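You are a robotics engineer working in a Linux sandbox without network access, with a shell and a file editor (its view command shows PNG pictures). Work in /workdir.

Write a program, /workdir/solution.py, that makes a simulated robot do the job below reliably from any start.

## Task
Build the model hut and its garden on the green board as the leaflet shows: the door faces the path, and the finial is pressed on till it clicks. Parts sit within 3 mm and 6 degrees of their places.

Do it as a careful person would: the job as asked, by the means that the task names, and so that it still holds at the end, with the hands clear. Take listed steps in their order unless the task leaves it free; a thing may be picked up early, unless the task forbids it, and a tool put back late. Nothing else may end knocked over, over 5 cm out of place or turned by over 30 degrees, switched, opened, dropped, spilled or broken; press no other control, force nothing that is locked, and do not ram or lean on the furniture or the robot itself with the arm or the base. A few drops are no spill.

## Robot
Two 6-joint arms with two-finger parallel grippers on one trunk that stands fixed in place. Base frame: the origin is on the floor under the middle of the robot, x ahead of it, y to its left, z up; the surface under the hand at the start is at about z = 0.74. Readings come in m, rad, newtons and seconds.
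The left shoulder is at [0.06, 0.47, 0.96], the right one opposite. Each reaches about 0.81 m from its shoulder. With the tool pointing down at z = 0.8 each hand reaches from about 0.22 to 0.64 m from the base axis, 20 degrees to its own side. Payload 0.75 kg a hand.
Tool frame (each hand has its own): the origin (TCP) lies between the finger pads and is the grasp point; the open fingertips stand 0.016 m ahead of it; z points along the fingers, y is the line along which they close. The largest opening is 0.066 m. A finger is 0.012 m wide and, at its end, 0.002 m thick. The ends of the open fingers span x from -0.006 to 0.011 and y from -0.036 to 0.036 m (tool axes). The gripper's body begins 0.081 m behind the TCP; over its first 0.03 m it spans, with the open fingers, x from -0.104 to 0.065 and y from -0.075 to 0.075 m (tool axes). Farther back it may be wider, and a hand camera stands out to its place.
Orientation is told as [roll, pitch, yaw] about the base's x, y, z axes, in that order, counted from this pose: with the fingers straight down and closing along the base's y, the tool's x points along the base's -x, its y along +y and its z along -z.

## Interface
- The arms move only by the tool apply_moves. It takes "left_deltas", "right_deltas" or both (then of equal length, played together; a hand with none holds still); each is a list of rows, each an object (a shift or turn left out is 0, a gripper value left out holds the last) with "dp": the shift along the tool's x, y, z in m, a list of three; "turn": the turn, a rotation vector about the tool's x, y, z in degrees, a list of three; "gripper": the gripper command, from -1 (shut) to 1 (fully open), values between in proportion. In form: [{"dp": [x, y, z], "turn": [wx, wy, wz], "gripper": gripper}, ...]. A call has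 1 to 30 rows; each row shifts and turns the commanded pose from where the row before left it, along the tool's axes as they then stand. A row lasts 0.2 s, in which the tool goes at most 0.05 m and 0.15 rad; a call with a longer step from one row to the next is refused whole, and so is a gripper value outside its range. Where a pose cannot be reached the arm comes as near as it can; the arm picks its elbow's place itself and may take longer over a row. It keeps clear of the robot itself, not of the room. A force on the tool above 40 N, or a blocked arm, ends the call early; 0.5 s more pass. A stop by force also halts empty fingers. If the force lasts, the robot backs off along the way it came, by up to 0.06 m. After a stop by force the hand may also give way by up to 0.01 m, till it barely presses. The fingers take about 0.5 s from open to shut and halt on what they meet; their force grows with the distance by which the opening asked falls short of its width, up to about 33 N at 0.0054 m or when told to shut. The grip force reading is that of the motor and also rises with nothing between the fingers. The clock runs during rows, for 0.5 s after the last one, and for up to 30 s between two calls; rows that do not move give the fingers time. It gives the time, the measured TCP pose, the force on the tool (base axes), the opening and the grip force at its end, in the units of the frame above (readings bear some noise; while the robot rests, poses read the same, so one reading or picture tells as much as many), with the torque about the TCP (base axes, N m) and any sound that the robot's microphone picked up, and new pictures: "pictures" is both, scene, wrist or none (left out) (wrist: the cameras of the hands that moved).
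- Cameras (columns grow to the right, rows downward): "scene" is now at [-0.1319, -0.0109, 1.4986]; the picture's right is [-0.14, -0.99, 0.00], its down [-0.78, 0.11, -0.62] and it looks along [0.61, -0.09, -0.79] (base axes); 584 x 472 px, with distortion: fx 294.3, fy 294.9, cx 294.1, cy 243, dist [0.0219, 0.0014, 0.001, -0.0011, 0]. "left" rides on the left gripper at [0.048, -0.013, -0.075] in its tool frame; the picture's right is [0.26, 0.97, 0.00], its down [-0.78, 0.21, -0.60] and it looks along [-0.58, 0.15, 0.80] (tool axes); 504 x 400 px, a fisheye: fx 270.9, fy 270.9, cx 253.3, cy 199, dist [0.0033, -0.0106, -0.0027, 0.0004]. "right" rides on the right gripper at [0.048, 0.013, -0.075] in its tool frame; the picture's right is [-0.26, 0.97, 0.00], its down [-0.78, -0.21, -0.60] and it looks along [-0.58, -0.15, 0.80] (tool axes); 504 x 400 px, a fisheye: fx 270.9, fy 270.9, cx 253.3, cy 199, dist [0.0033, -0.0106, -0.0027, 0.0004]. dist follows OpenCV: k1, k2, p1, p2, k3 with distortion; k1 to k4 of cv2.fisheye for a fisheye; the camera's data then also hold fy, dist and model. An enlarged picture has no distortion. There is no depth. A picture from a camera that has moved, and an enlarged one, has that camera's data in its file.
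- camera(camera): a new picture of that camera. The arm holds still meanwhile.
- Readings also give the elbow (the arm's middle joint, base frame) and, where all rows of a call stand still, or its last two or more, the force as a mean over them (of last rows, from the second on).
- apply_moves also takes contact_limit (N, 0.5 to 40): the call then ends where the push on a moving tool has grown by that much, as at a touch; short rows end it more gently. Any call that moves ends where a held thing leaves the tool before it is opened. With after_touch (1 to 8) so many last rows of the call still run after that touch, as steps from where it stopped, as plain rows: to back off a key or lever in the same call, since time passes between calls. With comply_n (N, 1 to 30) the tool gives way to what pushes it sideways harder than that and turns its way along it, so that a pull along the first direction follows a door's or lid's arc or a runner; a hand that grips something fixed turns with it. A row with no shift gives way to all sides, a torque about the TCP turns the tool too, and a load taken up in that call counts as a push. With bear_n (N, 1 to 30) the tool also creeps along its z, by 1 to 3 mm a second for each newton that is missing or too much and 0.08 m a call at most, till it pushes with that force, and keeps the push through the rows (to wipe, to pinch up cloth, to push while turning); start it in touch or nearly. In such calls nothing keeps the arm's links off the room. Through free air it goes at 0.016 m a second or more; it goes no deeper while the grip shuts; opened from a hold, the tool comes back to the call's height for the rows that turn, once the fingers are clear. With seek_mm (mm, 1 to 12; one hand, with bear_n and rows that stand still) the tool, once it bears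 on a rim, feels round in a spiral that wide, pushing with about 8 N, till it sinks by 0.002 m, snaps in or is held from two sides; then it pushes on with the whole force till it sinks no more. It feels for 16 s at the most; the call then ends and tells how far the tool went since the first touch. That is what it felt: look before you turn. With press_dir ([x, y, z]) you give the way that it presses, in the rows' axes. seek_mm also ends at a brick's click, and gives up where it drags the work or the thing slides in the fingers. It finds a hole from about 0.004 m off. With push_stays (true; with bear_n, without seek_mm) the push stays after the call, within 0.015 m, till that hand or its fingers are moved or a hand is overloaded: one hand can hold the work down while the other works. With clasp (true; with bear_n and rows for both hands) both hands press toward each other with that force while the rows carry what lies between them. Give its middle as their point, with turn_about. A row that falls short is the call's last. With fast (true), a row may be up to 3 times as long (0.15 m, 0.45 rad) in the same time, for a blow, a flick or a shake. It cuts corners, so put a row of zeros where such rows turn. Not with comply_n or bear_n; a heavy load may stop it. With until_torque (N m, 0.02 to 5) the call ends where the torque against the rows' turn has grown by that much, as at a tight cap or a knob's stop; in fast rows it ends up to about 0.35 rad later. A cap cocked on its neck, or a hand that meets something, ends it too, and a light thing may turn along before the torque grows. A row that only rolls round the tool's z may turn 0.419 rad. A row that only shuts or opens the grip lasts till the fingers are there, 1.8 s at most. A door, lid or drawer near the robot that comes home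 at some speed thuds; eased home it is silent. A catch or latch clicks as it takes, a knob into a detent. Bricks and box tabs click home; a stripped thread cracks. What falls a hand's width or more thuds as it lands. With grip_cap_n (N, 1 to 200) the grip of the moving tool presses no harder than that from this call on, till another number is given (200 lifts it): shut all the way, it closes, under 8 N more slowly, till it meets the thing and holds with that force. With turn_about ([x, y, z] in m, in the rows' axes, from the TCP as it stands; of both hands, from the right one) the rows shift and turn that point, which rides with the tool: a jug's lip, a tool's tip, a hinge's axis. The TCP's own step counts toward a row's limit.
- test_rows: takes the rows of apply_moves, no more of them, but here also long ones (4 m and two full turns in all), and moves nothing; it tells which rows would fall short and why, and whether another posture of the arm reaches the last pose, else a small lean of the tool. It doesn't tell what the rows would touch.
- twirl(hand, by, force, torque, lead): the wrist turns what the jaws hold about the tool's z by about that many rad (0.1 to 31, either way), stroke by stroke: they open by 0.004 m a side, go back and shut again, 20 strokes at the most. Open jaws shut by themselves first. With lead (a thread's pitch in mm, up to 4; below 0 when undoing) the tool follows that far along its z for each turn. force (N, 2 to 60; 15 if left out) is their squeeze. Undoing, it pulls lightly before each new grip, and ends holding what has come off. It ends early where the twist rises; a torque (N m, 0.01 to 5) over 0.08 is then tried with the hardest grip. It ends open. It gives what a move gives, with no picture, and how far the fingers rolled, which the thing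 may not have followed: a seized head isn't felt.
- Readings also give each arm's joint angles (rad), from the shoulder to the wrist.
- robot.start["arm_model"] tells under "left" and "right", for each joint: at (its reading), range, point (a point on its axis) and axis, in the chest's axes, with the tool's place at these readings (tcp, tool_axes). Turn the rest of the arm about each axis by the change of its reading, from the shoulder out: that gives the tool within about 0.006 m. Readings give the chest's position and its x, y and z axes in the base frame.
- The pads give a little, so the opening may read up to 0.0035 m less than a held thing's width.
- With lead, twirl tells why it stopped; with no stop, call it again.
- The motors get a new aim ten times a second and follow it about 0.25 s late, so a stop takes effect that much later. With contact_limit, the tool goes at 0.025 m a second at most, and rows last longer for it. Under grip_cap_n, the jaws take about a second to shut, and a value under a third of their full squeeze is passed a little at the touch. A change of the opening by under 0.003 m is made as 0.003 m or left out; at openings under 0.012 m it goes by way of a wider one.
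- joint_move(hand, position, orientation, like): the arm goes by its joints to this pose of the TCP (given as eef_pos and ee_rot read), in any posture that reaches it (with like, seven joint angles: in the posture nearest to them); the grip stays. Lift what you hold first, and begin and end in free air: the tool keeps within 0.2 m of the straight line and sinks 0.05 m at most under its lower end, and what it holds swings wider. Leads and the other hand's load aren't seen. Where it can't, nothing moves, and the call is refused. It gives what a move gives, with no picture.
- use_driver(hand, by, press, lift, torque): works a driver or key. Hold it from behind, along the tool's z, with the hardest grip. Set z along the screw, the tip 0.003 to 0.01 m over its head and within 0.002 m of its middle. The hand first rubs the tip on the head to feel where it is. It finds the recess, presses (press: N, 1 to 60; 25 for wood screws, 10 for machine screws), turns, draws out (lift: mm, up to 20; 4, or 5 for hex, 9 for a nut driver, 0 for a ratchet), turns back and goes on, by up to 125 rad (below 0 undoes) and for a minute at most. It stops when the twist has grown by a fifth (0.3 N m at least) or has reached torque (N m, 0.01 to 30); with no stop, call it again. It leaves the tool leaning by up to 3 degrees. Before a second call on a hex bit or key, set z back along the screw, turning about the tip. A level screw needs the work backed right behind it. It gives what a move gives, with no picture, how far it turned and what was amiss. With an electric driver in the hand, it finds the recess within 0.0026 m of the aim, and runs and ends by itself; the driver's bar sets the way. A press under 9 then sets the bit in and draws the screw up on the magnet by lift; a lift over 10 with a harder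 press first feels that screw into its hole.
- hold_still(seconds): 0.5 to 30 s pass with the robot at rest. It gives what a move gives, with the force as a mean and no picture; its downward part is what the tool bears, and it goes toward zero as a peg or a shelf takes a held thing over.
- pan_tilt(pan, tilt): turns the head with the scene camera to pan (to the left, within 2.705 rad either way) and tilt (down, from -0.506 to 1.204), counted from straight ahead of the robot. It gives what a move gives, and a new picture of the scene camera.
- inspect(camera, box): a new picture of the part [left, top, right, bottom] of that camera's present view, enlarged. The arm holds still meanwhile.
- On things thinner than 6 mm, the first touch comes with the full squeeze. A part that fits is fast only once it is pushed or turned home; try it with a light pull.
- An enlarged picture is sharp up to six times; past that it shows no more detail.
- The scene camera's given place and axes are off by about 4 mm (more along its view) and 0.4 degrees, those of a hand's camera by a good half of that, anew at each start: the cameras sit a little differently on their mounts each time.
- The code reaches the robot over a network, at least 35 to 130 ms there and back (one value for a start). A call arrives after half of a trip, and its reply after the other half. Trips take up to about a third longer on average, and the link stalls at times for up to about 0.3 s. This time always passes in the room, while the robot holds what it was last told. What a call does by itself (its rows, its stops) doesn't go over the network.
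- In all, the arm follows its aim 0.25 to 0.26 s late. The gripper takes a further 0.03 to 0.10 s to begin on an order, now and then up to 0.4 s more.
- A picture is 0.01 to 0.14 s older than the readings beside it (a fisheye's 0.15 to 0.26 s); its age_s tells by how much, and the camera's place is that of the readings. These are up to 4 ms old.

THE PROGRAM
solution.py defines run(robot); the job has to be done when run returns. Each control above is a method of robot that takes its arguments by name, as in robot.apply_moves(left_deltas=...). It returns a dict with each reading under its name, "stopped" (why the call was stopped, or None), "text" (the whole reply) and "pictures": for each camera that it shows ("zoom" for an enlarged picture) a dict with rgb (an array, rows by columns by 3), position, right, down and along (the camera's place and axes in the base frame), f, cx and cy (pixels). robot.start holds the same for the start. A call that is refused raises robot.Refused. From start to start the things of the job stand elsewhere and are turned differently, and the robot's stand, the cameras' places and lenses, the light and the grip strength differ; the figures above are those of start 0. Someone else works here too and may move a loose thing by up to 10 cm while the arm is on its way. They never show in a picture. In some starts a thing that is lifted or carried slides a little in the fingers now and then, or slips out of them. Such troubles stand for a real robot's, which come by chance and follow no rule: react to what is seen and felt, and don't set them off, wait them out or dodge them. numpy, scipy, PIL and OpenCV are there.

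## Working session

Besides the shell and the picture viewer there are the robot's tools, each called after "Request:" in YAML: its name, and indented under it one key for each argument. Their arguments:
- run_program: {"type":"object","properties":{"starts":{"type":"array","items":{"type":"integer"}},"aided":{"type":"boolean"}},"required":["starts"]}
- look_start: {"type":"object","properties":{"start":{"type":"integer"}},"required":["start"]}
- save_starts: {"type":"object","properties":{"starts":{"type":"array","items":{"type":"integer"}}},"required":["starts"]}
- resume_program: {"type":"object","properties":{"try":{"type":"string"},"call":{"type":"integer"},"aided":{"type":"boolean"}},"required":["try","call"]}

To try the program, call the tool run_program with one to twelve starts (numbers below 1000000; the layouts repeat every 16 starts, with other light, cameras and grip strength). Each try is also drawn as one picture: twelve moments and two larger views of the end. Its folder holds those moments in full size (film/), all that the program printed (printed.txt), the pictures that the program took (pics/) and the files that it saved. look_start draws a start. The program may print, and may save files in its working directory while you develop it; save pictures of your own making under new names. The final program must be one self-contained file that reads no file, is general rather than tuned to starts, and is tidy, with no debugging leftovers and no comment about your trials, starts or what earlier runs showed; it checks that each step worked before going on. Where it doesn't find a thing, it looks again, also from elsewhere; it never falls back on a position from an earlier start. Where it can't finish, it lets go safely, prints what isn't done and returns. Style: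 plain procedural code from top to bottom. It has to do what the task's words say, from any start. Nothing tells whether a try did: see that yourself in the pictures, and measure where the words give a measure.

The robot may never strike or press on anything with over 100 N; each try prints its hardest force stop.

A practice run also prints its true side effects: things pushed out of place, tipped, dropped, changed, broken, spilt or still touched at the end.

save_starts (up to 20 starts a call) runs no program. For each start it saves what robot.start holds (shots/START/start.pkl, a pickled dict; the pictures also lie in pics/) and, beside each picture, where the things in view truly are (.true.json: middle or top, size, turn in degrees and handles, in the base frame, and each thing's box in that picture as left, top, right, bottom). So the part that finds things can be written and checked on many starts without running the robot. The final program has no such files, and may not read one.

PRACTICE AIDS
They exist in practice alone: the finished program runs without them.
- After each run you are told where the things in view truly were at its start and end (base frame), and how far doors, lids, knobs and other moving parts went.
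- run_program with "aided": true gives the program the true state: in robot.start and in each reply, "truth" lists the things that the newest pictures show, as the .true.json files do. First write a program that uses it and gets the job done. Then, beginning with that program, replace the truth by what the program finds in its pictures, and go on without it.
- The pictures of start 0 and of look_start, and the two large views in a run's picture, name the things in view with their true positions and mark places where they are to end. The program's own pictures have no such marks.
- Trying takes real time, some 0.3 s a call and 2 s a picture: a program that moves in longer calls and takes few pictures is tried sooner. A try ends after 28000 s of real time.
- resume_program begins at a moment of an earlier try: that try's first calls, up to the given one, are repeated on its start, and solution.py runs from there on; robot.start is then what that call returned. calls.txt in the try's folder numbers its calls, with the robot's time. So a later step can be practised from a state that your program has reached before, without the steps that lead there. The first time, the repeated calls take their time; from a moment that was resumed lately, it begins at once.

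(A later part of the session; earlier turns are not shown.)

```bash
cd /workdir; cat src/c_arm.py src/d_see.py
```

```text
# ---------------------------------------------------------------- the arms

SIDES = ('left', 'right')
UPPER_ARM, ELBOW_SKEW, FOREARM, WRIST = np.hypot(0.05955, 0.3), np.arctan2(0.05955, 0.3), 0.3, 0.1998
TOOL_AXES = np.array([[0.0, 0, 1], [0, 1, 0], [-1, 0, 0]])
FINGERS_DOWN = np.diag([-1.0, 1, -1])
FINGERTIP = 16.5
FULL_OPENING = 66.0
JOINTS_LOW = np.array([-2.2, -1.2, -1.12, -2.6, 0.25, -3.0])
JOINTS_HIGH = np.array([2.2, 1.2, 1.3, 2.6, 2.17, 3.0])
SAG = np.array([0.0, -0.008, 0.005, 0.0, -0.005, 0.0])
FRICTION = np.array([0.0026, 0.013, 0.0075, 0.0025, 0.0045, 0.003])


def chain(arm, q):
    """The tool's pose at these joint angles, and a point and the axis of each joint."""
    waist = rot_z(q[0])
    fore = waist @ rot_y(q[1] + q[2])
    elbow = arm['shoulder'] + (waist @ rot_y(q[1] + ELBOW_SKEW))[:, 2] * UPPER_ARM
    wrist = elbow + fore[:, 0] * FOREARM
    rolled = fore @ rot_x(q[3])
    R = rolled @ rot_y(q[4]) @ rot_x(q[5]) @ TOOL_AXES
    points = np.array([arm['shoulder'], arm['shoulder'], elbow, wrist, wrist, wrist])
    axes = np.array([UP, waist[:, 1], waist[:, 1], fore[:, 0], rolled[:, 1], R[:, 2]])
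    return pose(wrist + R[:, 2] * WRIST, R), points, axes


def tool_at(arm, q):
    return chain(arm, q)[0]


def joints_for(arm, T):
    """Joint angles for a tool pose, elbow up; a pose out of reach gives the stretched arm."""
    w = T[:3, 3] - T[:3, 2] * WRIST - arm['shoulder']
    out, far = np.hypot(w[0], w[1]), length(w)
    upper = np.arctan2(out, w[2]) - np.arccos(min(1.0, (UPPER_ARM ** 2 + far ** 2 - FOREARM ** 2) / (2 * UPPER_ARM * far)))
    fore = np.arctan2(UPPER_ARM * np.cos(upper) - w[2], out - UPPER_ARM * np.sin(upper))
    waist = np.arctan2(w[1], w[0])
    M = (rot_z(waist) @ rot_y(fore)).T @ T[:3, :3] @ TOOL_AXES.T
    return np.array([waist, upper - ELBOW_SKEW, fore - upper + ELBOW_SKEW, np.arctan2(M[1, 0], -M[2, 0]),
                     np.arccos(np.clip(M[0, 0], -1, 1)), np.arctan2(M[0, 1], M[0, 2])])


def leeway(arm, T):
    """How far the nearest joint is from its limit at a true tool pose; below 0 the pose is out of reach."""
    q = joints_for(arm, T) - arm['offsets']
    return min((q - JOINTS_LOW).min(), (JOINTS_HIGH - q).min())


def jacobian(arm, q, point):
    _, points, axes = chain(arm, q)
    return np.vstack([np.cross(axes, point - points).T, axes.T])


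def read_pose(reply, side):
    turn = Rotation.from_euler('xyz', reply[side + '_ee_rot']).as_matrix()
    return pose(reply[side + '_eef_pos'], turn @ FINGERS_DOWN)


def finger_solids(y):
    """One finger, its tip at y from the middle."""
    s = np.sign(y)
    blade = ([(a, y + s * b, FINGERTIP) for a in (-5, 5) for b in (0, 1.5)]
             + [(a, y + s * b, -38) for a in (-24, 16.5) for b in (5.5, 20)])
    return [hull(blade, 'dark'), box((-28, 25), (y + s * 5.5, y + s * 26), (-58, -38), 'dark'),
            box((-21, 18), (y + s * 7, y + s * 25), (-82, -58), 'dark')]


def palm_solids(side):
    y = -15 if side == 'left' else 15
    return [box((-24, 24), (-77, 77), (-110, -80), 'dark'), box((-36, 36), (-35, 35), (-110, -98), 'dark'),
            box((-30, 28), (-28, 28), (-230, -110), 'dark'), box((-107, -30), (-26, 26), (-142, -96), 'dark'),
            box((24, 66), span(y, 24), (-96, -70), 'dark')]


FINGERS = [shape(finger_solids(-1e-6)), shape(finger_solids(1e-6))]


def hand_pieces(arm, opening):
    """The palm and both fingers, each with its pose in the tool's frame."""
    return [(arm['palm'], np.eye(4))] + [(finger, pose((0, s * opening * MM / 2, 0))) for s, finger in zip((-1, 1), FINGERS)]


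# ---------------------------------------------------------------- what is believed, and how surely

def doubt(shift, turn, about=(0, 0, 0)):
    """How far a thing may be off along and about its own axes (mm, degrees), turning about a point of it."""
    spread = np.diag(np.concatenate([np.broadcast_to(shift, 3) * MM, np.broadcast_to(turn, 3) * DEG]))
    spread[:3, 3:] = np.cross(about, np.eye(3)).T @ spread[3:, 3:]
    return spread


def track(world, thing, spread):
    """Gives a thing six places in the covariance of all that is estimated."""
    thing['slot'] = slice(len(world['cover']), len(world['cover']) + 6)
    world['tracked'].append(thing)
    world['cover'] = block_diag(world['cover'], spread @ spread.T)
    return thing


def loosen(world, thing, spread):
    world['cover'][thing['slot'], thing['slot']] += spread @ spread.T


def fade(world, thing, kept):
    world['cover'][thing['slot']] *= kept
    world['cover'][:, thing['slot']] *= kept


def put(world, thing, parent, T, spread):
    """Believes a thing anew to be at pose T in a parent."""
    thing['parent'], thing['T'] = parent, T
    fade(world, thing, 0.0)
    loosen(world, thing, spread)


def sway(world, thing):
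    """How each estimated value moves a thing, as the shift and turn that it gives the room's origin."""
    effect = np.zeros((6, len(world['cover'])))
    while thing is not None:
        if 'offsets' in thing:
            effect[:, thing['slot']] = jacobian(thing, thing['q'] + thing['offsets'], np.zeros(3))
        elif 'slot' in thing:
            effect[:, thing['slot']] = adjoint(placed(thing))
        thing = thing['parent']
    return effect


def attach(world, thing, parent):
    """From now on the thing rides on the parent."""
    T = placed(thing)
    change = np.eye(len(world['cover']))
    change[thing['slot']] = adjoint(inverse(T)) @ (sway(world, thing) - sway(world, parent))
    world['cover'] = change @ world['cover'] @ change.T
    thing['parent'], thing['T'] = parent, T if parent is None else inverse(placed(parent)) @ T


def snapshot(world):
    return [thing['offsets' if 'offsets' in thing else 'T'] for thing in world['tracked']]


def nudge(world, homes, step):
    """Sets all estimates a step away from a snapshot."""
    for thing, home in zip(world['tracked'], homes):
        if 'offsets' in thing:
            thing['offsets'] = home + step[thing['slot']]
            thing['T'] = tool_at(thing, thing['q'] + thing['offsets'])
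        else:
            thing['T'] = home @ step_pose(step[thing['slot']])


def learn(world, rows, misses, noise):
    """Takes in measurements: rows @ step should come to misses, give or take noise."""
    cover = world['cover']
    gain = cover @ rows.T @ np.linalg.inv(rows @ cover @ rows.T + np.diag(np.square(noise)))
    world['cover'] = cover - gain @ rows @ cover
    nudge(world, snapshot(world), gain @ misses)


WOBBLE = doubt(0.35, 0.08)


def note(world, arm, T):
    """Takes in a new reading of a tool's pose. What the joint offsets leave unexplained fades with the way gone."""
    step = step_of(inverse(arm['read']) @ T)
    kept = np.exp(-length(step[:3]) / 0.06 - length(step[3:]) / 0.4)
    arm['hand']['T'] = step_pose(kept * step_of(arm['hand']['T']))
    fade(world, arm['hand'], kept)
    loosen(world, arm['hand'], WOBBLE * np.sqrt(1 - kept ** 2))
    loosen(world, arm, np.eye(6) * 2e-4 * (1 - kept))
    arm['read'], arm['q'] = T, joints_for(arm, T)
    arm['T'] = tool_at(arm, arm['q'] + arm['offsets'])


def make_arm(world, side, start):
    """An arm's readings are off by an offset in each joint; its camera sits a little off its given place."""
    T = read_pose(start, side)
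    arm = body(side, T=T)
    arm.update(shoulder=np.array(start['chest position']) + start['arm_model'][side]['point'][1], read=T,
               offsets=np.zeros(6), slack=np.zeros(6), opening=start[side + '_gripper_width'] / MM,
               palm=shape(palm_solids(side)), holds=None)
    arm['q'] = joints_for(arm, T)
    track(world, arm, np.diag([0.016, 0.008, 0.008, 0.04, 0.03, 0.035]))
    arm['hand'] = track(world, body(side + ' hand', parent=arm), WOBBLE)
    mount = inverse(T) @ given_pose(start['pictures'][side])
    arm['camera'] = track(world, body(side, T=mount, parent=arm['hand']), doubt((1.8, 1.8, 2.5), 0.25))
    arm['camera'].update(given=mount, whole=make_view(start['pictures'][side], arm['camera']))
    return arm


# ---------------------------------------------------------------- cameras

def given_pose(picture):
    axes = np.array([picture['right'], picture['down'], picture['along']], float).T
    u, _, v = np.linalg.svd(axes)
    return pose(picture['position'], u @ v)


def make_view(picture, camera):
    rgb = np.asarray(picture['rgb'], np.float32)
    return {'camera': camera, 'rgb': rgb, 'log': np.log(cv2.GaussianBlur(rgb, (0, 0), 0.7) + 10),
            'focal': np.array([picture['f'], picture.get('fy', picture['f'])]),
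            'centre': np.array([picture['cx'], picture['cy']]), 'lens': picture.get('model'),
            'dist': picture.get('dist'), 'size': np.array(rgb.shape[1::-1]), 'hidden': np.zeros(rgb.shape[:2], np.uint8),
            'blurred': {}}


def bend(view, x, y, z):
    """Camera coordinates to the picture plane, with the lens's distortion."""
    k = view['dist']
    if view['lens'] == 'fisheye':
        r = np.hypot(x, y) + 1e-12
        a = np.arctan2(r, z)
        b = np.minimum(a, 1.3) ** 2
        scale = a * (1 + b * (k[0] + b * (k[1] + b * (k[2] + b * k[3])))) / r
        return np.stack([x * scale, y * scale], -1)
    z = np.maximum(z, 1e-3)
    x, y = x / z, y / z
    if view['lens'] == 'radial':
        b = x * x + y * y
        scale = 1 + b * (k[0] + b * (k[1] + b * k[4]))
        x, y = (x * scale + 2 * k[2] * x * y + k[3] * (b + 2 * x * x),
                y * scale + k[2] * (b + 2 * y * y) + 2 * k[3] * x * y)
    return np.stack([x, y], -1)


def pixels(view, points):
    local = carry(inverse(placed(view['camera'])), points)
    return bend(view, local[..., 0], local[..., 1], local[..., 2]) * view['focal'] + view['centre']


def rays(view, spots):
    want = (np.asarray(spots, float) - view['centre']) / view['focal']
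    flat = want.copy()
    for _ in range(1 if view['lens'] is None else 5):
        if view['lens'] == 'fisheye':
            a = length(flat)[..., None] + 1e-12
            local = np.concatenate([flat * np.sin(a) / a, np.cos(a)], -1)
        else:
            local = np.concatenate([flat, np.ones_like(flat[..., :1])], -1)
        flat = flat + want - bend(view, local[..., 0], local[..., 1], local[..., 2])
    return unit(local) @ placed(view['camera'])[:3, :3].T


def on_level(view, spots, z):
    eye, way = placed(view['camera'])[:3, 3], rays(view, spots)
    return eye + way * ((z - eye[2]) / way[..., 2])[..., None]


def sample(image, spots):
    spots = np.asarray(spots, np.float32)
    if spots.size == 0:
        return np.zeros(spots.shape[:-1] + image.shape[2:])
    grid = spots.reshape(len(spots), -1, 2)
    found = [cv2.remap(image, grid[k:k + 30000], None, cv2.INTER_LINEAR, borderMode=cv2.BORDER_REPLICATE)
             for k in range(0, len(grid), 30000)]
    return np.concatenate(found).reshape(spots.shape[:-1] + image.shape[2:])


def in_sight(view, spots, margin=3):
    inside = np.all((spots > margin) & (spots < view['size'] - 1 - margin), -1)
    return inside & (sample(view['hidden'], spots) == 0)


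def hide(view, points, grow):
    """Masks the outline of these points, grown by so many pixels."""
    local = carry(inverse(placed(view['camera'])), points)
    points = points[local[:, 2] > 0.3 * length(local)]
    if len(points) > 2:
        outline = cv2.convexHull(np.clip(pixels(view, points), -4000, 4000).astype(np.int32))
        cv2.fillConvexPoly(view['hidden'], outline, 1)
        cv2.polylines(view['hidden'], [outline], True, 1, int(np.clip(2 * grow, 1, 200)))


def hide_arms(world, view):
    eye = placed(view['camera'])[:3, 3]
    along = np.linspace(0, 1, 8)[:, None, None]
    for arm in world['arms']:
        own = rides_on(view['camera'], arm)
        T = placed(arm['hand'])
        unsure = np.sqrt(world['cover'][arm['slot'], arm['slot']].trace()) * 0.1 + 1.5 * MM
        for piece, at in hand_pieces(arm, arm['opening']):
            for solid in piece['solids'][:1 if own and piece is arm['palm'] else None]:
                ends = solid['edges'][:, :2]
                points = carry(T @ at, (ends[:, 0] * along + ends[:, 1] * (1 - along)).reshape(-1, 3))
                near = max(length(points - eye).mean(), 0.06)
                hide(view, points, 2 + view['focal'][0] * (0.8 * MM if own else unsure) / near)
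        if not own:
            _, joints, _ = chain(arm, arm['q'] + arm['offsets'])
            for a, b in ((joints[1], joints[2]), (joints[2], joints[3]), (joints[3], joints[3] + 0.03 * T[:3, 2])):
                points = np.linspace(a, b, 8)
                hide(view, points, view['focal'][0] * 0.055 / length(points - eye).min())
    if view['lens'] == 'fisheye':
        view['hidden'] |= cv2.dilate((view['rgb'].max(2) < 4).astype(np.uint8), np.ones((9, 9)))


def take(world, camera, point=None, radius=None):
    """A new picture of a camera; with a point, an enlarged one of what lies within a radius of it."""
    if point is None:
        picture = world['robot'].camera(camera=camera['name'])['pictures'][camera['name']]
    else:
        whole = camera['whole']
        half = radius * whole['focal'][0] / length(point - placed(camera)[:3, 3])
        half = np.clip(half, whole['size'][0] / 13, whole['size'][1] / 2 - 2)
        spot = np.clip(pixels(whole, point), half, whole['size'] - 1 - half)
        frame = [int(round(edge)) for edge in (*(spot - half), *(spot + half))]
        picture = world['robot'].inspect(camera=camera['name'], box=frame)['pictures']['zoom']
    given = camera['given']
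    if camera['parent'] is not None:
        arm = camera['parent']['parent']
        note(world, arm, shifted(arm['read'], picture['position'] - (arm['read'] @ given)[:3, 3]))
        given = arm['read'] @ given
    view = make_view(picture, body('lens', T=inverse(given) @ given_pose(picture), parent=camera))
    hide_arms(world, view)
    return view


# ---------------------------------------------------------------- what a camera should see

def cast(things, eye, ways):
    """For each ray: the distance to the first solid, its stuff and its normal there."""
    far = np.full(len(ways), 9.0)
    stuff = np.zeros(len(ways), int)
    normal = np.tile(UP, (len(ways), 1))
    for thing in things:
        T = placed(thing)
        start, local = carry(inverse(T), eye), ways @ T[:3, :3]
        for solid in thing['solids']:
            to = solid['middle'] - start
            along = local @ to
            near = np.flatnonzero((to @ to - along ** 2 < solid['reach'] ** 2) & (along > -solid['reach']))
            if len(near) == 0:
                continue
            way = local[near] + 1e-12
            t, hit, face = cast_hull(solid, start, way) if 'planes' in solid else cast_cone(solid, start, way)
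            hit &= (t > 0) & (t < far[near])
            far[near[hit]] = t[hit]
            stuff[near[hit]] = STUFFS.index(solid['stuff'])
            normal[near[hit]] = face[hit] @ T[:3, :3].T
    return far, stuff, normal


def cast_hull(solid, start, way):
    planes = solid['planes']
    rate = way @ planes[:, :3].T
    t = -(planes[:, :3] @ start + planes[:, 3]) / rate
    entering = np.where(rate < 0, t, -9.0)
    first = entering.max(1)
    return first, first < np.where(rate >= 0, t, 9.0).min(1), planes[entering.argmax(1), :3]


def cast_cone(solid, start, way):
    x, y, r0, z0, r1, z1 = solid['cone']
    slope = (r1 - r0) / (z1 - z0)
    off, r = start[:2] - (x, y), r0 + slope * (start[2] - z0)
    ends = np.sort((np.array([z0, z1]) - start[2]) / way[:, 2:], 1)
    a = (way[:, :2] ** 2).sum(1) - (slope * way[:, 2]) ** 2
    b = way[:, :2] @ off - slope * way[:, 2] * r
    c = off @ off - r * r
    cap = a * ends[:, 0] ** 2 + 2 * b * ends[:, 0] + c <= 0
    root = b * b - a * c
    t = np.where(cap, ends[:, 0], (-b - np.sqrt(np.abs(root))) / a)
    side = unit(np.column_stack([unit(off + t[:, None] * way[:, :2]), np.full(len(t), -slope)]))
    return t, cap | ((root >= 0) & (t >= ends[:, 0]) & (t <= ends[:, 1])), np.where(cap[:, None], -np.sign(way[:, 2:]) * UP, side)


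def edge_points(solid, eye, spacing):
    """Points on a solid's edges and outline: rows of (point, tangent, one normal, the other normal)."""
    rows = [np.zeros((0, 4, 3))]
    lines = list(solid.get('edges', []))
    if 'cone' in solid:
        x, y, r0, z0, r1, z1 = solid['cone']
        for r, z, one, other in solid['rings']:
            count = int(np.clip(2 * np.pi * r / spacing, 12, 120))
            a = (np.arange(count) + 0.5) * 2 * np.pi / count
            out = np.column_stack([np.cos(a), np.sin(a), 0 * a])
            rows.append(np.stack([out * r + (x, y, z), np.cross(UP, out), out * one[0] + UP * one[1],
                                  out * other[0] + UP * other[1]], 1))
        off = eye[:2] - (x, y)
        graze = (r0 + (r1 - r0) / (z1 - z0) * (eye[2] - z0)) / (length(off) + 1e-9)
        if abs(graze) < 1 and not solid['flat']:
            for a in np.arctan2(off[1], off[0]) + np.arccos(graze) * np.array([-1, 1]):
                out = np.array([np.cos(a), np.sin(a), 0])
                lines.append([out * r0 + (x, y, z0), out * r1 + (x, y, z1), -out, out])
    for a, b, one, other in lines:
        count = int(np.clip(np.round(length(b - a) / spacing), 0, 40))
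        part = np.empty((count, 4, 3))
        part[:, 0] = a + np.outer((np.arange(count) + 0.5) / max(count, 1), b - a)
        part[:, 1:] = unit(b - a), one, other
        rows.append(part)
    return np.concatenate(rows)


TONE = np.array([[0.577, 0.577, 0.577], [1.77, -1.77, 0.0], [1.02, 1.02, -2.04]])
TONES = np.log(np.array([COLOURS[name] for name in STUFFS]) + 10.0) @ TONE.T
SIDE_TONE = np.array([-0.8, 0.2, 0.35])


def in_frame(view, things):
    """The things that may show in a view."""
    ways = rays(view, view['size'] * np.array([(0.5, 0.5), (0, 0), (0, 1), (1, 0), (1, 1)]))
    wide = np.arccos((ways[1:] @ ways[0]).min())
    middles = [middle_of(thing) - placed(view['camera'])[:3, 3] for thing in things]
    return [thing for thing, middle in zip(things, middles)
            if np.arccos(0.9999 * unit(middle) @ ways[0]) < wide + np.arcsin(min(1.0, thing['reach'] / length(middle))) + 0.03]


def expected_edges(view, things, others=(), spacing=7.0):
    """The edges of the things that this view should show, with the change of colour across each."""
    eye = placed(view['camera'])[:3, 3]
    local, owner, own, flat = [np.zeros((0, 4, 3))], [], [], []
    for index, thing in enumerate(things):
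        from_eye = carry(inverse(placed(thing)), eye)
        for solid in thing['solids']:
            gap = spacing * max(length(solid['middle'] - from_eye), 0.05) / view['focal'][0]
            rows = edge_points(solid, from_eye, min(gap, 0.6 * solid['reach']))
            local.append(rows)
            owner += [index] * len(rows)
            own += [STUFFS.index(solid['stuff'])] * len(rows)
            flat += [solid['flat']] * len(rows)
    local, owner, own, flat = np.concatenate(local), np.array(owner, int), np.array(own, int), np.array(flat, bool)
    poses = np.array([placed(thing) for thing in things]).reshape(-1, 4, 4)[owner]
    turned_rows = np.einsum('nij,nkj->nki', poses[:, :3, :3], local)
    points = turned_rows[:, 0] + poses[:, :3, 3]
    facing = np.einsum('nki,ni->nk', turned_rows[:, 2:], unit(eye - points))
    crease = (facing.min(1) > 0) & ~flat
    sharp = (turned_rows[:, 2] * turned_rows[:, 3]).sum(1) < 0.85
    spots = pixels(view, points)
    run = pixels(view, points + 1e-4 * turned_rows[:, 1]) - spots
    keep = (facing.max(1) > 0) & (sharp | ~crease) & in_sight(view, spots)
    keep = np.flatnonzero(keep & (length(run) > 0.2e-4 * view['focal'][0] / length(points - eye)))
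    across = unit(run[keep])[:, ::-1] * (1, -1)
    probes = spots[keep, None] + across[:, None] * np.array([-2.6, -0.8, 0, 0.8, 2.6])[:, None]
    far, stuff, normal = cast(list(things) + list(others), eye, rays(view, probes).reshape(-1, 3))
    far, stuff, normal = far.reshape(-1, 5), stuff.reshape(-1, 5), normal.reshape(-1, 5, 3)
    good = (far[:, 2] > length(points[keep] - eye) - 0.7 * MM) & (stuff[:, 0] == stuff[:, 1]) & (stuff[:, 3] == stuff[:, 4])
    good &= (stuff[:, 1] == own[keep]) | (stuff[:, 3] == own[keep])
    coloured = stuff[:, 1] != stuff[:, 3]
    plain = ((normal[:, 0] * normal[:, 1]).sum(1) > 0.9) & ((normal[:, 3] * normal[:, 4]).sum(1) > 0.9)
    good &= np.where(coloured, ~crease[keep], plain & ((normal[:, 1] * normal[:, 3]).sum(1) < 0.85))
    tones = TONES[stuff] + SIDE_TONE * (1 - np.maximum(normal[..., 2:], 0))
    change = np.where(coloured[:, None], tones[:, 4] - tones[:, 0], [1.0, 0.1, 0.1])
    keep = keep[good]
    return {'view': view, 'things': list(things), 'owner': owner[keep], 'local': local[keep, 0], 'across': across[good],
            'change': change[good], 'coloured': coloured[good],
            'grain': np.hypot(1.0, 0.45 * MM * view['focal'][0] / length(points[keep] - eye))}


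# ---------------------------------------------------------------- fitting the belief to the pictures

def edge_places(edges):
    poses = np.array([placed(thing) for thing in edges['things']]).reshape(-1, 4, 4)[edges['owner']]
    return np.einsum('nij,nj->ni', poses[:, :3, :3], edges['local']) + poses[:, :3, 3]


def edge_motion(world, edges, spread):
    """Where the edge points lie in the picture, and how each column of the spread moves them."""
    view, points = edges['view'], edge_places(edges)
    spots = pixels(view, points)
    slope = np.stack([pixels(view, points + 1e-5 * axis) - spots for axis in np.eye(3)], -1) / 1e-5
    slope = np.concatenate([slope, np.cross(points[:, None], slope)], -1)
    motion = np.zeros((len(points), 2, spread.shape[1]))
    own = sway(world, view['camera'])
    for index, thing in enumerate(edges['things']):
        mine = edges['owner'] == index
        motion[mine] = slope[mine] @ ((sway(world, thing) - own) @ spread)
    return spots, motion


def likeness(found, change, coloured=True):
    """From 0 to 1: how well the change of colour found across an edge suits the one expected, shade allowed for."""
    change = change + np.clip(found - change, (-0.5, 0, 0), (0.5, 0, 0)) * np.asarray(coloured)[..., None]
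    strength = length(found) + 1e-6
    suit = (found * unit(change)).sum(-1) / strength
    suit = np.where(coloured, np.maximum(suit, 0), np.abs(suit))
    due = np.where(coloured, 0.3 * length(change) + 0.07, 0.2)
    return suit ** 3 * (1 - np.exp(-(strength / due) ** 2))


def match(edges, spots, reach):
    """Seeks each edge across its expected place; gives the offsets in pixels and how sure each is."""
    view, across = edges['view'], edges['across']
    reach = np.ceil(reach * np.median(edges['grain']))
    steps = np.arange(-reach - 2, reach + 2.01, 0.5)
    line = spots[:, None] + across[:, None] * steps[:, None]
    side = across[:, None, ::-1] * (1.5, -1.5)
    logs = (sample(view['log'], line - side) + sample(view['log'], line) + sample(view['log'], line + side)) / 3
    tones, bright = logs @ TONE.T, np.exp(logs)
    like = likeness(tones[:, 6:] - tones[:, :-6], edges['change'][:, None], edges['coloured'][:, None])[:, 1:-1]
    sharp = length(bright[:, 4:-2] - bright[:, 2:-4])
    peak = (sharp[:, 1:-1] >= sharp[:, :-2]) & (sharp[:, 1:-1] > sharp[:, 2:]) & in_sight(view, line[:, 4:-4])
    steep = np.sqrt(sharp[:, 1:-1] / (sharp[:, 1:-1].max(1, keepdims=True) + 1e-6))
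    best = (like * peak * steep * np.exp(-0.7 * (steps[4:-4] / reach) ** 2)).argmax(1)
    n = np.arange(len(best))
    a, b, c = sharp[n, best], sharp[n, best + 1], sharp[n, best + 2]
    return steps[4:-4][best] + np.clip(0.25 * (a - c) / (a - 2 * b + c - 1e-9), -0.25, 0.25), (like * peak)[n, best]


def agreement(view, spots, across, change, width):
    """From 0 to 1 for each spot: how well a blurred picture shows the expected change of colour there."""
    width = round(width, 1)
    if width not in view['blurred']:
        view['blurred'][width] = (cv2.GaussianBlur(view['log'], (0, 0), 0.5 * width) @ TONE.T).astype(np.float32)
    found = sample(view['blurred'][width], spots + across * width) - sample(view['blurred'][width], spots - across * width)
    suit = np.clip((found * change).sum(-1) / (0.8 * length(change) ** 2 + 0.05), 0, 1) * likeness(found, change)
    return np.where(in_sight(view, spots), suit, 0.15)


def search(world, groups, spread, tries=400):
    """Random search, coarse to fine, for the step that lays the colour edges best on the pictures."""
    random = np.random.default_rng(1)
    sets, rows = [], [np.zeros((0, spread.shape[1]))]
    for edges in groups:
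        spots, motion = edge_motion(world, edges, spread)
        unsure = length(np.einsum('ni,nij->nj', edges['across'], motion)) > 1.2 * edges['grain']
        pick = random.permutation(np.flatnonzero(edges['coloured'] & unsure))[:200]
        if len(pick) > 5:
            sets.append((edges, pick, spots[pick], motion[pick]))
            rows.append(motion[pick].reshape(2 * len(pick), -1) / np.sqrt(len(pick)))
    _, sizes, ways = np.linalg.svd(np.concatenate(rows), full_matrices=False)
    ways = ways[sizes > 0.6][:9]
    if len(ways) == 0:
        return np.zeros(spread.shape[1])
    middle, scatter = np.zeros(len(ways)), 1.2 * np.eye(len(ways))
    for level in range(6):
        noise = random.standard_normal((tries * (4 if level == 0 else 1), len(ways)))
        noise[0] = 0
        guesses = middle + noise @ scatter.T
        score = -0.2 * (guesses ** 2).sum(1)
        for edges, pick, spots, motion in sets:
            across, motion = edges['across'][pick], motion @ ways.T
            width = np.clip(0.4 * np.median(length(np.einsum('ni,nij->nj', across, motion @ scatter))), 1.5, 8.0)
            at = spots + (guesses @ motion.reshape(-1, len(ways)).T).reshape(len(guesses), -1, 2)
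            score += agreement(edges['view'], at, across, edges['change'][pick], width).sum(1)
        best = guesses[np.argsort(-score)[:tries // 16]]
        middle = 0.5 * (best[0] + best.mean(0))
        scatter = np.linalg.cholesky(np.atleast_2d(np.cov(best.T)) + 0.08 * scatter @ scatter.T)
    return middle @ ways


def all_edges(world, views, things, spacing):
    groups = [expected_edges(view, in_frame(view, things), in_frame(view, without(known(world), *things)), spacing)
              for view in views]
    return [edges for edges in groups if len(edges['owner'])]


def known(world):
    return [thing for thing in world['things'] if thing['found']]


def fit(world, views, things, needed=(), least=0.5):
    """Moves the estimates till the edges of the things lie on the pictures, and notes for each thing
    how many of its colour edges were in sight and what share was found. Keeps the result only if the needed show."""
    homes = snapshot(world)
    values, ways = np.linalg.eigh(world['cover'])
    spread = ways * np.sqrt(np.maximum(values, 0))
    guess = search(world, all_edges(world, views, things, 11.0), spread)
    for stage, reach in enumerate((4.0, 2.5, 1.7, 1.3)):
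        nudge(world, homes, spread @ guess)
        if stage % 2 == 0:
            groups = all_edges(world, views, things, 7.0)
        rows, misses, trust = [np.zeros((0, len(spread)))], [np.zeros(0)], [np.zeros(0)]
        for edges in groups:
            spots, motion = edge_motion(world, edges, spread)
            edges['miss'], edges['like'] = match(edges, spots, reach)
            rows.append(np.einsum('ni,nij->nj', edges['across'] / edges['grain'][:, None], motion))
            misses.append(edges['miss'] / edges['grain'])
            trust.append(edges['like'] * np.where(edges['coloured'], 1.0, 0.4 * (stage > 1)))
        rows, misses, trust = np.concatenate(rows), np.concatenate(misses), np.concatenate(trust)
        step = np.zeros(len(spread))
        for scale in reach * np.array([0.7, 0.5, 0.35, 0.3]):
            weight = 0.6 * trust / (1 + ((misses - rows @ step) / scale) ** 2) ** 1.5
            normal = rows.T @ (rows * weight[:, None]) + np.eye(len(spread))
            step = np.linalg.solve(normal, rows.T @ (weight * misses) - guess)
        guess = guess + step
    for thing in world['things']:
        hits = [np.zeros(0)] + [((edges['like'] > 0.3) & (np.abs(edges['miss']) < 0.9 * edges['grain']))[
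            edges['coloured'] & (edges['owner'] == index)] for edges in groups
            for index, other in enumerate(edges['things']) if rides_on(other, thing)]
        hits = np.concatenate(hits)
        thing['count'], thing['share'] = len(hits), hits.sum() / max(len(hits), 1)
    good = all(thing['count'] >= 8 and thing['share'] >= least for thing in needed)
    nudge(world, homes, spread @ guess * good)
    if good:
        world['cover'] = spread @ np.linalg.solve(normal, spread.T)
    return good
```

```bash
cd /workdir; cat src/e_find.py src/f_move.py src/g_plan.py
```

```text
# ---------------------------------------------------------------- finding things

RESTING = doubt((0.2, 0.2, 0.1), (0.05, 0.05, 0.1))
WORK_MIDDLE = np.array([0.45, 0.0, TABLE_Z])


def add_thing(world, name, form, parent=None, T=None, spread=RESTING):
    thing = track(world, body(name, form, T, parent), spread)
    thing.update(found=False, share=0.0, count=0)
    world['things'].append(thing)
    return thing


def make_world(robot):
    world = {'robot': robot, 'cover': np.zeros((0, 0)), 'tracked': [], 'things': [], 'sounds': ''}
    world['arms'] = [make_arm(world, side, robot.start) for side in SIDES]
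    world['head'] = track(world, body('scene'), doubt((3, 3, 6), 0.4))
    world['board'] = add_thing(world, 'board', shape(board_solids(), block(260, 200, LAWN)))
    world['leaflet'] = add_thing(world, 'leaflet', shape(leaflet_solids()))
    world['trays'] = [add_thing(world, 'rack', tray_shape(rack_solids())), add_thing(world, 'tray', tray_shape(stand_solids()))]
    world['parts'] = [add_thing(world, name, SHAPES[name], tray, pose(np.array([x, y, TRAY_FLOOR]) * MM), doubt((0.6, 0.6, 0.1), 0.3))
                      for tray, packed in zip(world['trays'], (RACK, TRAY)) for name, x, y in packed]
    return world


def family(world, thing):
    return [other for other in world['things'] if rides_on(other, thing)]


def set_found(world, thing, found):
    for other in family(world, thing):
        other['found'] = found


def turns_of(thing, z):
    """The ways in which a thing may stand on a surface at height z."""
    period = SYMMETRY.get(thing['name'], 2 * np.pi)
    count = max(1, int(np.ceil(period * min(thing['reach'], 0.1) / 0.013)))
    return [pose((0, 0, z), rot_z(period * k / count)) for k in range(count)]


def scan(world, view, thing, stances, centre, radius):
    """Slides a thing over a disc of the table in each stance; gives its likeliest poses, the best first."""
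    pixel = length(centre - placed(view['camera'])[:3, 3]) / view['focal'][0]
    step = max(1.8 * pixel, min(thing['reach'], 0.15) / 14)
    grid = np.mgrid[-radius:radius:step, -radius:radius:step, 0:1].reshape(3, -1).T
    grid = grid[length(grid) < radius] + centre * (1, 1, 0)
    grid = grid[np.all(np.abs(pixels(view, grid + centre * UP) / view['size'] - 0.5) < 0.5, -1)]
    seen_at = on_level(view, view['centre'], TABLE_Z) * (1, 1, 0)
    clear = {**view, 'hidden': 0 * view['hidden']}
    guesses = []
    for stance in stances:
        thing['parent'], thing['T'] = None, shifted(stance, seen_at)
        edges = expected_edges(clear, family(world, thing), spacing=4.0)
        order = np.random.default_rng(1).permutation(np.flatnonzero(edges['coloured']))
        points, places = edge_places(edges) - seen_at, grid
        for count, finer in ((24, 3), (120, 1)):
            pick = order[:count]
            if len(pick) < 6 or len(places) == 0:
                break
            spots = pixels(view, places[:, None] + points[pick])
            width = max(1.5, step / pixel * finer / 3)
            score = agreement(view, spots, edges['across'][pick], edges['change'][pick], width).mean(1)
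            best = np.argsort(-score)[:40]
            if finer == 1:
                guesses += [(score[k], shifted(stance, places[k])) for k in best]
            places = (places[best, None] + np.mgrid[-1:2, -1:2, 0:1].reshape(3, -1).T * step / finer).reshape(-1, 3)
    poses, others = [], without(known(world), *family(world, thing))
    for _, T in sorted(guesses, key=lambda guess: -guess[0])[:400]:
        new = all(length((T - other)[:3, 3]) > 3 * step or length(vector_of(T[:3, :3].T @ other[:3, :3])) > 0.6 for other in poses)
        if new and len(poses) < 4 and all(gap_between(thing, other, inverse(placed(other)) @ T, 0) > -8 * MM for other in others):
            poses.append(T)
    return poses


def scene_view(world, thing, extra=0.02):
    return take(world, world['head'], middle_of(thing), thing['reach'] + extra)


def find(world, views, thing, stances, centre, radius, least=0.55):
    """Seeks a thing in pictures of the scene camera, and confirms it in an enlarged one."""
    set_found(world, thing, False)
    guesses = [scan(world, view, thing, stances, centre, radius) for view in views]
    for T in [poses[rank] for rank in range(4) for poses in guesses if rank < len(poses)]:
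        put(world, thing, None, T, doubt((4, 4, 0.2), (0.05, 0.05, 3)))
        if fit(world, [scene_view(world, thing)], known(world) + family(world, thing), [thing], least):
            set_found(world, thing, True)
            return True
    return False


def aim_head(world, pan, tilt):
    picture = world['robot'].pan_tilt(pan=pan, tilt=tilt)['pictures']['scene']
    head = world['head']
    put(world, head, None, given_pose(picture), doubt((3, 3, 6), 0.4))
    head.update(given=given_pose(picture), whole=make_view(picture, head))


def survey(world):
    """Finds the board, the leaflet and all parts with the scene camera."""
    aim_head(world, 0.0, 0.9)
    view = take(world, world['head'], WORK_MIDDLE, 0.62)
    for thing in [world['board']] + world['trays']:
        find(world, [view], thing, turns_of(thing, TABLE_Z), WORK_MIDDLE, 0.65)
    facing = [pose((0, 0, TABLE_Z), rot_z(a * DEG)) for a in range(-120, -59, 4)]
    find(world, [view], world['leaflet'], facing, WORK_MIDDLE + (0.25, 0, 0), 0.35, 0.2)


# ---------------------------------------------------------------- moving an arm

def true_joints(arm, T=None):
    """The readings at which the hand will truly be at a pose, the present one if none is given."""
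    return arm['q'] if T is None else joints_for(arm, T @ inverse(arm['hand']['T'])) - arm['offsets']


def hand_at(arm, q):
    return tool_at(arm, q + arm['offsets'])


def aim_of(arm):
    """Where the joints are told to be: ahead of their readings by their sag and by what friction holds back."""
    return arm['q'] + SAG + arm['slack']


def play(world, arm, rows, **options):
    """Runs rows, takes in the readings, and tells whether the rows ran to their end."""
    for first in range(0, len(rows), 30):
        reply = world['robot'].apply_moves(**{arm['name'] + '_deltas': rows[first:first + 30]}, **options)
        note(world, arm, read_pose(reply, arm['name']))
        arm['opening'] = reply[arm['name'] + '_gripper_width'] / MM
        arm['force'] = np.array(reply[arm['name'] + '_force'])
        world['reply'] = reply
        if reply['stopped']:
            arm['slack'] = np.zeros(6)
            return False
    return True


def rows_through(arm, aims, pace):
    """Rows that take the aim through these joint angles, at most pace mm a row; None is a pause."""
    rows, q = [], aim_of(arm)
    T = tool_at(arm, q)
    for aim in aims:
        if aim is None:
            rows.append({})
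            continue
        way = [tool_at(arm, between) for between in np.linspace(q, aim, 7)]
        steps = np.array([step_of(inverse(a) @ b) for a, b in zip(way, way[1:])])
        count = int(np.ceil(6 * max(length(steps[:, :3]).max() / (pace * MM), length(steps[:, 3:]).max() / (0.0033 * pace), 1e-6)))
        for between in np.linspace(q, aim, count + 1)[1:]:
            following = tool_at(arm, between)
            step = step_of(inverse(T) @ following)
            rows.append({'dp': step[:3].tolist(), 'turn': np.degrees(step[3:]).tolist()})
            T = following
        q = aim
    return rows


def follow(world, arm, path, pace=40.0):
    """Takes the joints through a path of readings, aiming ahead by what sag and friction hold back."""
    aims, q = [], arm['q']
    slack = np.clip(arm['slack'], -FRICTION, FRICTION)
    for goal in path:
        if goal is not None:
            slack = np.clip(slack + 2 * (goal - q), -FRICTION, FRICTION)
            q = goal
        aims.append(None if goal is None else goal + SAG + slack)
    rows = rows_through(arm, aims, pace)
    arm['slack'] = slack
    return play(world, arm, rows + [{}])


def straight(arm, start, goal, step=0.008):
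    """Readings along the straight way between two poses of the hand."""
    way = step_of(inverse(start) @ goal)
    count = 1 + int(max(length(way[:3]) / step, length(way[3:]) / 0.1))
    return [true_joints(arm, start @ step_pose(way * k / count)) for k in range(1, count + 1)]


def error_of(arm, goal, point):
    """The shift of a point of the hand and the turn that would bring the hand to the goal, in the room's axes."""
    T = placed(arm['hand'])
    return np.concatenate([carry(goal, point) - carry(T, point), vector_of(goal[:3, :3] @ T[:3, :3].T)])


GRID = np.mgrid[-4:5, -4:5, -4:5].reshape(3, -1).T


def creep(world, arm, shift, point, care=(0.2, 0.2, 0.7), strain=0.0):
    """Shifts a point of the hand by a little. The step is the one that is likeliest to do it, given how far each
    joint is from overcoming its friction. In touch, strain is the share of a pent-up push that counts as still there."""
    effect = jacobian(arm, arm['q'] + arm['offsets'], carry(placed(arm['hand']), point))
    rates = np.linalg.inv(effect)[:, :3]
    slack, best = arm['slack'], shift
    for size in (4.0, 1.3, 0.4, 0.12):
        steps = best + GRID * size * MM
        turns = steps @ rates.T
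        cost = 0.1 * (length(steps - shift) / MM) ** 2
        for scale in (0.7, 1.0, 1.3):
            pull = turns + slack + (scale - 1) * np.clip(slack, -FRICTION, FRICTION)
            moved = (pull - np.clip(pull, -scale * FRICTION, scale * FRICTION)) @ effect[:3].T
            cost += (((moved - shift) / (np.array(care) * MM)) ** 2).sum(1)
        best = steps[cost.argmin()]
    q, count = arm['q'], 1 + int(length(best) / (10 * MM))
    if not play(world, arm, [{'dp': (tool_at(arm, aim_of(arm))[:3, :3].T @ best / count).tolist()}] * count + [{}]):
        return False
    gone = arm['q'] - q
    slack = slack + rates @ best - gone
    held = np.clip(slack, -FRICTION, FRICTION)
    sliding = np.clip(np.abs(gone) / (0.3 * FRICTION) - 0.5, 0, 1) * (1 - strain)
    arm['slack'] = held + sliding * (np.sign(gone) * FRICTION - held) + strain * (slack - held)
    return True


def set_grip(world, arm, opening, **options):
    return play(world, arm, [{'gripper': float(np.clip(opening / (FULL_OPENING / 2) - 1, -1, 1))}, {}, {}], **options)


# ---------------------------------------------------------------- free ways

def obstacles(world, arm, *left_out):
    """The shapes that the arm has to keep clear of, each with the inverse of its pose."""
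    things = [thing for thing in without(known(world), *left_out) if not rides_on(thing, arm)]
    found = [(thing, inverse(placed(thing))) for thing in things]
    for other in without(world['arms'], arm):
        found += [(piece, inverse(placed(other['hand']) @ at)) for piece, at in hand_pieces(other, other['opening'])]
    return found


def clearance(pieces, poses, fixed, enough=0.03):
    """The least gap that pieces riding on a hand leave to the table and the obstacles, over poses of the hand."""
    middles = np.array([carry(inverse(back), form['middle']) for form, back in fixed]).reshape(-1, 3)
    reaches = np.array([form['reach'] for form, _ in fixed])
    for T in poses:
        for piece, at in pieces:
            here = T @ at
            enough = min(enough, (piece['skin'] @ here[2, :3]).min() + here[2, 3] - TABLE_Z)
            for k in np.flatnonzero(length(middles - carry(here, piece['middle'])) < reaches + piece['reach'] + enough):
                enough = gap_between(piece, fixed[k][0], fixed[k][1] @ here, enough)
            if enough < -0.002:
                return enough
    return enough


def carried(arm):
    return hand_pieces(arm, arm['opening']) + ([] if arm['holds'] is None else [(arm['holds'], arm['holds']['T'])])


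def travel(world, arm, goal, pace=40.0):
    """Goes to a pose by the lowest way that keeps clear of all that is known."""
    start, end = arm['q'], true_joints(arm, goal)
    pieces, fixed = carried(arm), obstacles(world, arm)
    ends = [clearance(pieces, [hand_at(arm, q)], fixed) for q in (start, end)]
    best = None
    for rise in (0.0, 0.02, 0.04, 0.07, 0.1, 0.14, 0.19, 0.25):
        path = [start, end]
        if rise > 0:
            top = max(hand_at(arm, q)[2, 3] for q in path) + rise - 0.02
            path = [start, raised(arm, start, top), raised(arm, end, top), end]
        way = np.concatenate([np.linspace(a, b, 2 + int(length((b - a) * (0.6, 0.6, 0.4, 0.2, 0.2, 0.1)) / 0.012))
                              for a, b in zip(path, path[1:])])
        poses = [hand_at(arm, q) for q in way]
        spare = min(clearance(pieces, [T], fixed) - min([0.018] + [gap - 0.002 + 0.3 * length((T - poses[k])[:3, 3])
                                                                  for gap, k in zip(ends, (0, -1))]) for T in poses)
        if best is None or spare > best[0]:
            best = spare, path
        if spare >= 0:
            break
    path = best[1]
    return follow(world, arm, path[1:] if len(path) == 2 else [path[1], None, path[2], None, path[3]], pace)


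def raised(arm, q, height):
    """Readings with the hand straight above where it is at q, or swung up from the shoulder if that is out of reach."""
    T = hand_at(arm, q)
    rise = max(height - T[2, 3], 0.0)
    for share in (1.0, 0.75, 0.5, 0.25, 0.0):
        above = shifted(T, UP * rise * share)
        if leeway(arm, above) > -0.03:
            break
    return true_joints(arm, above) - (0, rise * (1 - share) / length(T[:2, 3] - arm['shoulder'][:2]), 0, 0, 0, 0)


def park(world, arm):
    goal = pose((0.3, np.sign(arm['shoulder'][1]) * 0.55, 1.08), FINGERS_DOWN)
    if length(error_of(arm, goal, np.zeros(3))[:3]) > 0.04:
        travel(world, arm, goal)


def pointing(heading_of_tilt, tilt, roll):
    """A hand's turn: fingers leaning by tilt towards a heading, rolled about their own axis."""
    return rot_z(heading_of_tilt) @ rot_y(-tilt) @ FINGERS_DOWN @ rot_z(roll)


def calibrate(world, arm):
    """Looks at the board and at the arm's own tray from several sides, which tells how its readings are off."""
    near = sorted(world['parts'], key=lambda part: length(middle_of(part) - arm['shoulder']))
    tray = np.mean([middle_of(part) for part in near if part['found'] and middle_of(part)[1] * arm['shoulder'][1] > 0], 0)
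    board = middle_of(world['board'])
    plan = [(board, 0, 0), (board, 80, 25), (board, 155, -15), (tray, 110, 0), (tray, 10, 30), (tray, -80, -30),
            (board, -150, 20), (board, -70, -25)]
    for count, (target, roll, swing) in enumerate(plan):
        away = np.arctan2(*(target - arm['shoulder'])[1::-1])
        for tilt, back in [(tilt, back) for back in (0, 0.04, 0.08, 0.12) for tilt in (10, 20, 30, 40)]:
            turn = pointing(away + swing * DEG, tilt * DEG, roll * DEG)
            aside = (turn @ (0.07, 0, -0.1)) * (1, 1, 0) - back * rot_z(away)[:, 0]
            goal = pose(target * (1, 1, 0) + aside + UP * (TABLE_Z + 0.12 + 0.02 * (count < 2)), turn)
            if leeway(arm, goal) > 0.03 and clearance(carried(arm), [goal], obstacles(world, arm)) > 0.025:
                travel(world, arm, goal)
                fit(world, [take(world, arm['camera'])], known(world), [world['board']] if target is board else [], 0.45)
                break


# ---------------------------------------------------------------- choosing a grip

# For each kind of part: the heading of the line along which the fingers close, the width there,
# the height at which the fingers cross the part's axis, and the lowest height that they reach.
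GRIPS = {'post': [(90, 20, 66, 53)], 'plain wall': [(90, 6, 63, 55.5)],
         'door wall': [(90, 6, 63, 55.5), (270, 6, 63, 55.5)], 'window wall': [(90, 6, 63, 55.5), (270, 6, 63, 55.5)],
         'fence': [(90, 6, 31, 20), (0, 52, 31, 20)], 'barrel': [(0, 26, 32, 20)], 'finial': [(0, 24, 8.5, 3)],
         'large roof': [(0, 28, 36, 29.8)], 'medium roof': [(0, 28, 28, 22)], 'small roof': [(0, 14, 34, 28)],
         'trunk': [(0, 16, 45, 33)], 'wide crown': [(0, 56, 12, 4)], 'small crown': [(0, 40, 10, 3)]}
HOVER = 0.035


def grips_of(name):
    """The poses of a hand that holds such a part, in the part's frame, with the width held and a cost."""
    for across, width, cross, low in GRIPS[name]:
        for tilt in np.radians(np.arange(-60, 61, 6)):
            beyond = min((cross + 2 * abs(np.sin(tilt)) - low - 5 * abs(np.sin(tilt))) / np.cos(tilt), 16.0)
            turn = pointing((across - 90) * DEG, tilt, 0)
            middle = UP * (low + 5 * abs(np.sin(tilt)) + beyond * np.cos(tilt))
            yield pose((middle + turn[:, 2] * (beyond - FINGERTIP)) * MM, turn), width, ((tilt - 0.15) / 0.7) ** 2


def alike(name, T):
    """All poses in which a part looks the same as at T."""
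    period = SYMMETRY.get(name, 2 * np.pi) or np.pi / 12
    return [T @ pose(turn=rot_z(a)) for a in np.arange(0, 2 * np.pi - 0.01, period)]


def opening_for(width):
    return min(width + 16, FULL_OPENING)


def reach_cost(arm, T, rise):
    room = min(leeway(arm, T), leeway(arm, shifted(T, UP * rise)) + 0.02)
    return np.inf if room < 0.04 else (0.06 / room) ** 2 + 0.15 * joints_for(arm, T)[3] ** 2


def room_cost(world, arm, part, at, T, opening, fixed):
    """What it costs that the hand at T comes near other things, or hides the part at its pose from the scene camera."""
    palm, *fingers = hand_pieces(arm, opening)
    poses = [shifted(T, UP * rise) for rise in (0, 0.015, 0.035)]
    gap = min(clearance([palm], poses, fixed + [(part, inverse(at))], 0.03) - 0.008, clearance(fingers, poses, fixed, 0.012))
    if gap < 0.002:
        return np.inf
    eye = placed(world['head'])[:3, 3]
    points = carry(at, part['skin'][::1 + len(part['skin']) // 40])
    far = cast([body('piece', piece, T @ offset) for piece, offset in [palm] + fingers], eye, unit(points - eye))[0]
    return (0.003 / gap) ** 2 + 0.8 * np.mean(far < length(points - eye))


def best_end(world, arm, part, options, grip, opening, fixed, bound=np.inf):
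    """The cheapest of a part's poses [(cost of reach, pose), ...] for a hand that holds it so."""
    best = bound, None
    for cost, at in options:
        if cost < best[0]:
            cost += room_cost(world, arm, part, at, at @ grip, opening, fixed)
            best = (cost, at) if cost < best[0] else best
    return best if best[1] is not None else (np.inf, None)


def ranked(arm, name, T, grip, rise):
    return sorted([(reach_cost(arm, at @ grip, rise), at) for at in alike(name, T)], key=lambda option: option[0])


def plan(world, part, start, goal, depth, bound=np.inf):
    """The best way to take a part from one pose to another: (cost, arm, the hand's pose in the part's frame, width)."""
    drafts = []
    fixed = [(thing, inverse(placed(thing))) for thing in without(known(world), part)]
    for arm in world['arms']:
        for grip, width, cost in grips_of(part['name']):
            goals = ranked(arm, part['name'], goal, grip, depth + 0.02)
            if goals[0][0] < np.inf:
                starts = ranked(arm, part['name'], start, grip, HOVER)
                drafts.append((cost + starts[0][0] + goals[0][0], cost, arm, grip, width, starts, goals))
    best = bound, None, None, None
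    for least, cost, arm, grip, width, starts, goals in sorted(drafts, key=lambda draft: draft[0]):
        if least < best[0]:
            cost += best_end(world, arm, part, goals, grip, opening_for(width), fixed, best[0] - cost - starts[0][0])[0]
            if cost < np.inf:
                first, at = best_end(world, arm, part, starts, grip, opening_for(width), fixed, best[0] - cost)
                best = best if at is None else (cost + first, arm, inverse(start) @ at @ grip, width)
    return best


def free_spots(world, part):
    """Where a part can stand free, on the lawn or on the table between the trays: (what it stands on, its pose there).
    The spots that both arms reach best come first."""
    board = world['board']
    holes = skin_of([solid for solid in board['solids'] if solid['stuff'] == 'hole'])[:, :2]
    foot = part['skin'][part['skin'][:, 2] < part['skin'][:, 2].min() + 1.5 * MM] * (1, 1, 0)
    foot = np.concatenate([foot, foot / 2]) * min(1.0, 0.035 / length(foot).max())
    front = min(carry(placed(tray), tray['skin'])[:, 0].min() for tray in world['trays'])
    period = SYMMETRY.get(part['name'], 2 * np.pi)
    spots = []
    for x, y in np.mgrid[front:0.6:0.012, -0.15:0.15:0.012].reshape(2, -1).T:
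        for turn in np.arange(0, period - 0.01, np.pi / 6) if period else [0.0]:
            T = pose((x, y, TABLE_Z), rot_z(turn))
            sole = carry(inverse(placed(board)) @ T, foot)[:, :2]
            if np.all(np.abs(sole) < (0.126, 0.096)):
                if 'roof' in part['name'] or length(sole[:, None] - holes).min() > 6 * MM:
                    spots.append((board, shifted(T, UP * LAWN * MM)))
            elif x > front + part['reach'] and np.any(np.abs(sole.mean(0)) > (0.13, 0.1)):
                if all(np.any(np.abs(carry(inverse(placed(tray)), T[:3, 3])[:2]) > TRAY_HALF * MM) for tray in world['trays']):
                    spots.append((None, T))
    for base, T in sorted(spots, key=lambda spot: max(length(spot[1][:3, 3] - arm['shoulder']) for arm in world['arms'])):
        others = [(thing, inverse(placed(thing))) for thing in without(known(world), part, base)]
        if clearance([(part, np.eye(4))], [shifted(T, UP * 0.016)], others, 0.015) > 0.012:
            yield base, T


def plan_via(world, part, goal, depth, bound):
    """A spot where one hand leaves a part for the other: what it stands on, its pose, and the plan to bring it there."""
    best, tried = (bound, None, None, None), []
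    for base, T in free_spots(world, part):
        if all(length((T - other)[:2, 3]) > 0.035 or abs(wrapped(heading(T) - heading(other))) > 0.4 for other in tried):
            tried.append(T)
            second = plan(world, part, T, goal, depth, best[0] - 0.3)
            first = plan(world, part, placed(part), T, 0.0, best[0] - second[0]) if second[1] else second
            if first[1] is not None:
                best = first[0] + second[0], base, T, first
            if len(tried) >= (12 if best[2] is not None else 30):
                break
    return best[1:]


def make_steps(world):
    """The leaflet's steps in their order: a kind of part, what it is set on, its pose there and how deep it goes in."""
    x, y = HUT
    steps = [('post', 'board', (a, b, 10), 0, 10) for a, b in POST_HOLES]
    steps += [('door wall', 'board', (x, y - 38, LAWN), 0, 70), ('window wall', 'board', (x + 38, y, LAWN), 90, 70),
              ('window wall', 'board', (x - 38, y, LAWN), -90, 70), ('plain wall', 'board', (x, y + 38, LAWN), 180, 70),
              ('large roof', 'board', (x, y, 82), 0, 8), ('medium roof', 'large roof', (0, 0, 28), 0, 14),
              ('small roof', 'medium roof', (0, 0, 20), 0, 14), ('finial', 'small roof', (0, 0, 26), 0, 12),
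              ('trunk', 'board', (*TREE_HOLE, 8), 0, 12), ('wide crown', 'trunk', (0, 0, 55), 0, 40),
              ('small crown', 'trunk', (0, 0, 79), 0, 16)]
    steps += [('fence', 'board', (a, b, 10), 0, 10) for a, b in FENCE_SLOTS] + [('barrel', 'board', (*BARREL_HOLE, 10), 0, 10)]
    named = {thing['name']: thing for thing in world['things']}
    return [{'name': name, 'base': named[base], 'T': pose(np.array(place) * MM, rot_z(turn * DEG)), 'depth': depth * MM, 'part': None}
            for name, base, place, turn, depth in steps]


def seat_of(step):
    return placed(step['base']) @ step['T']
```

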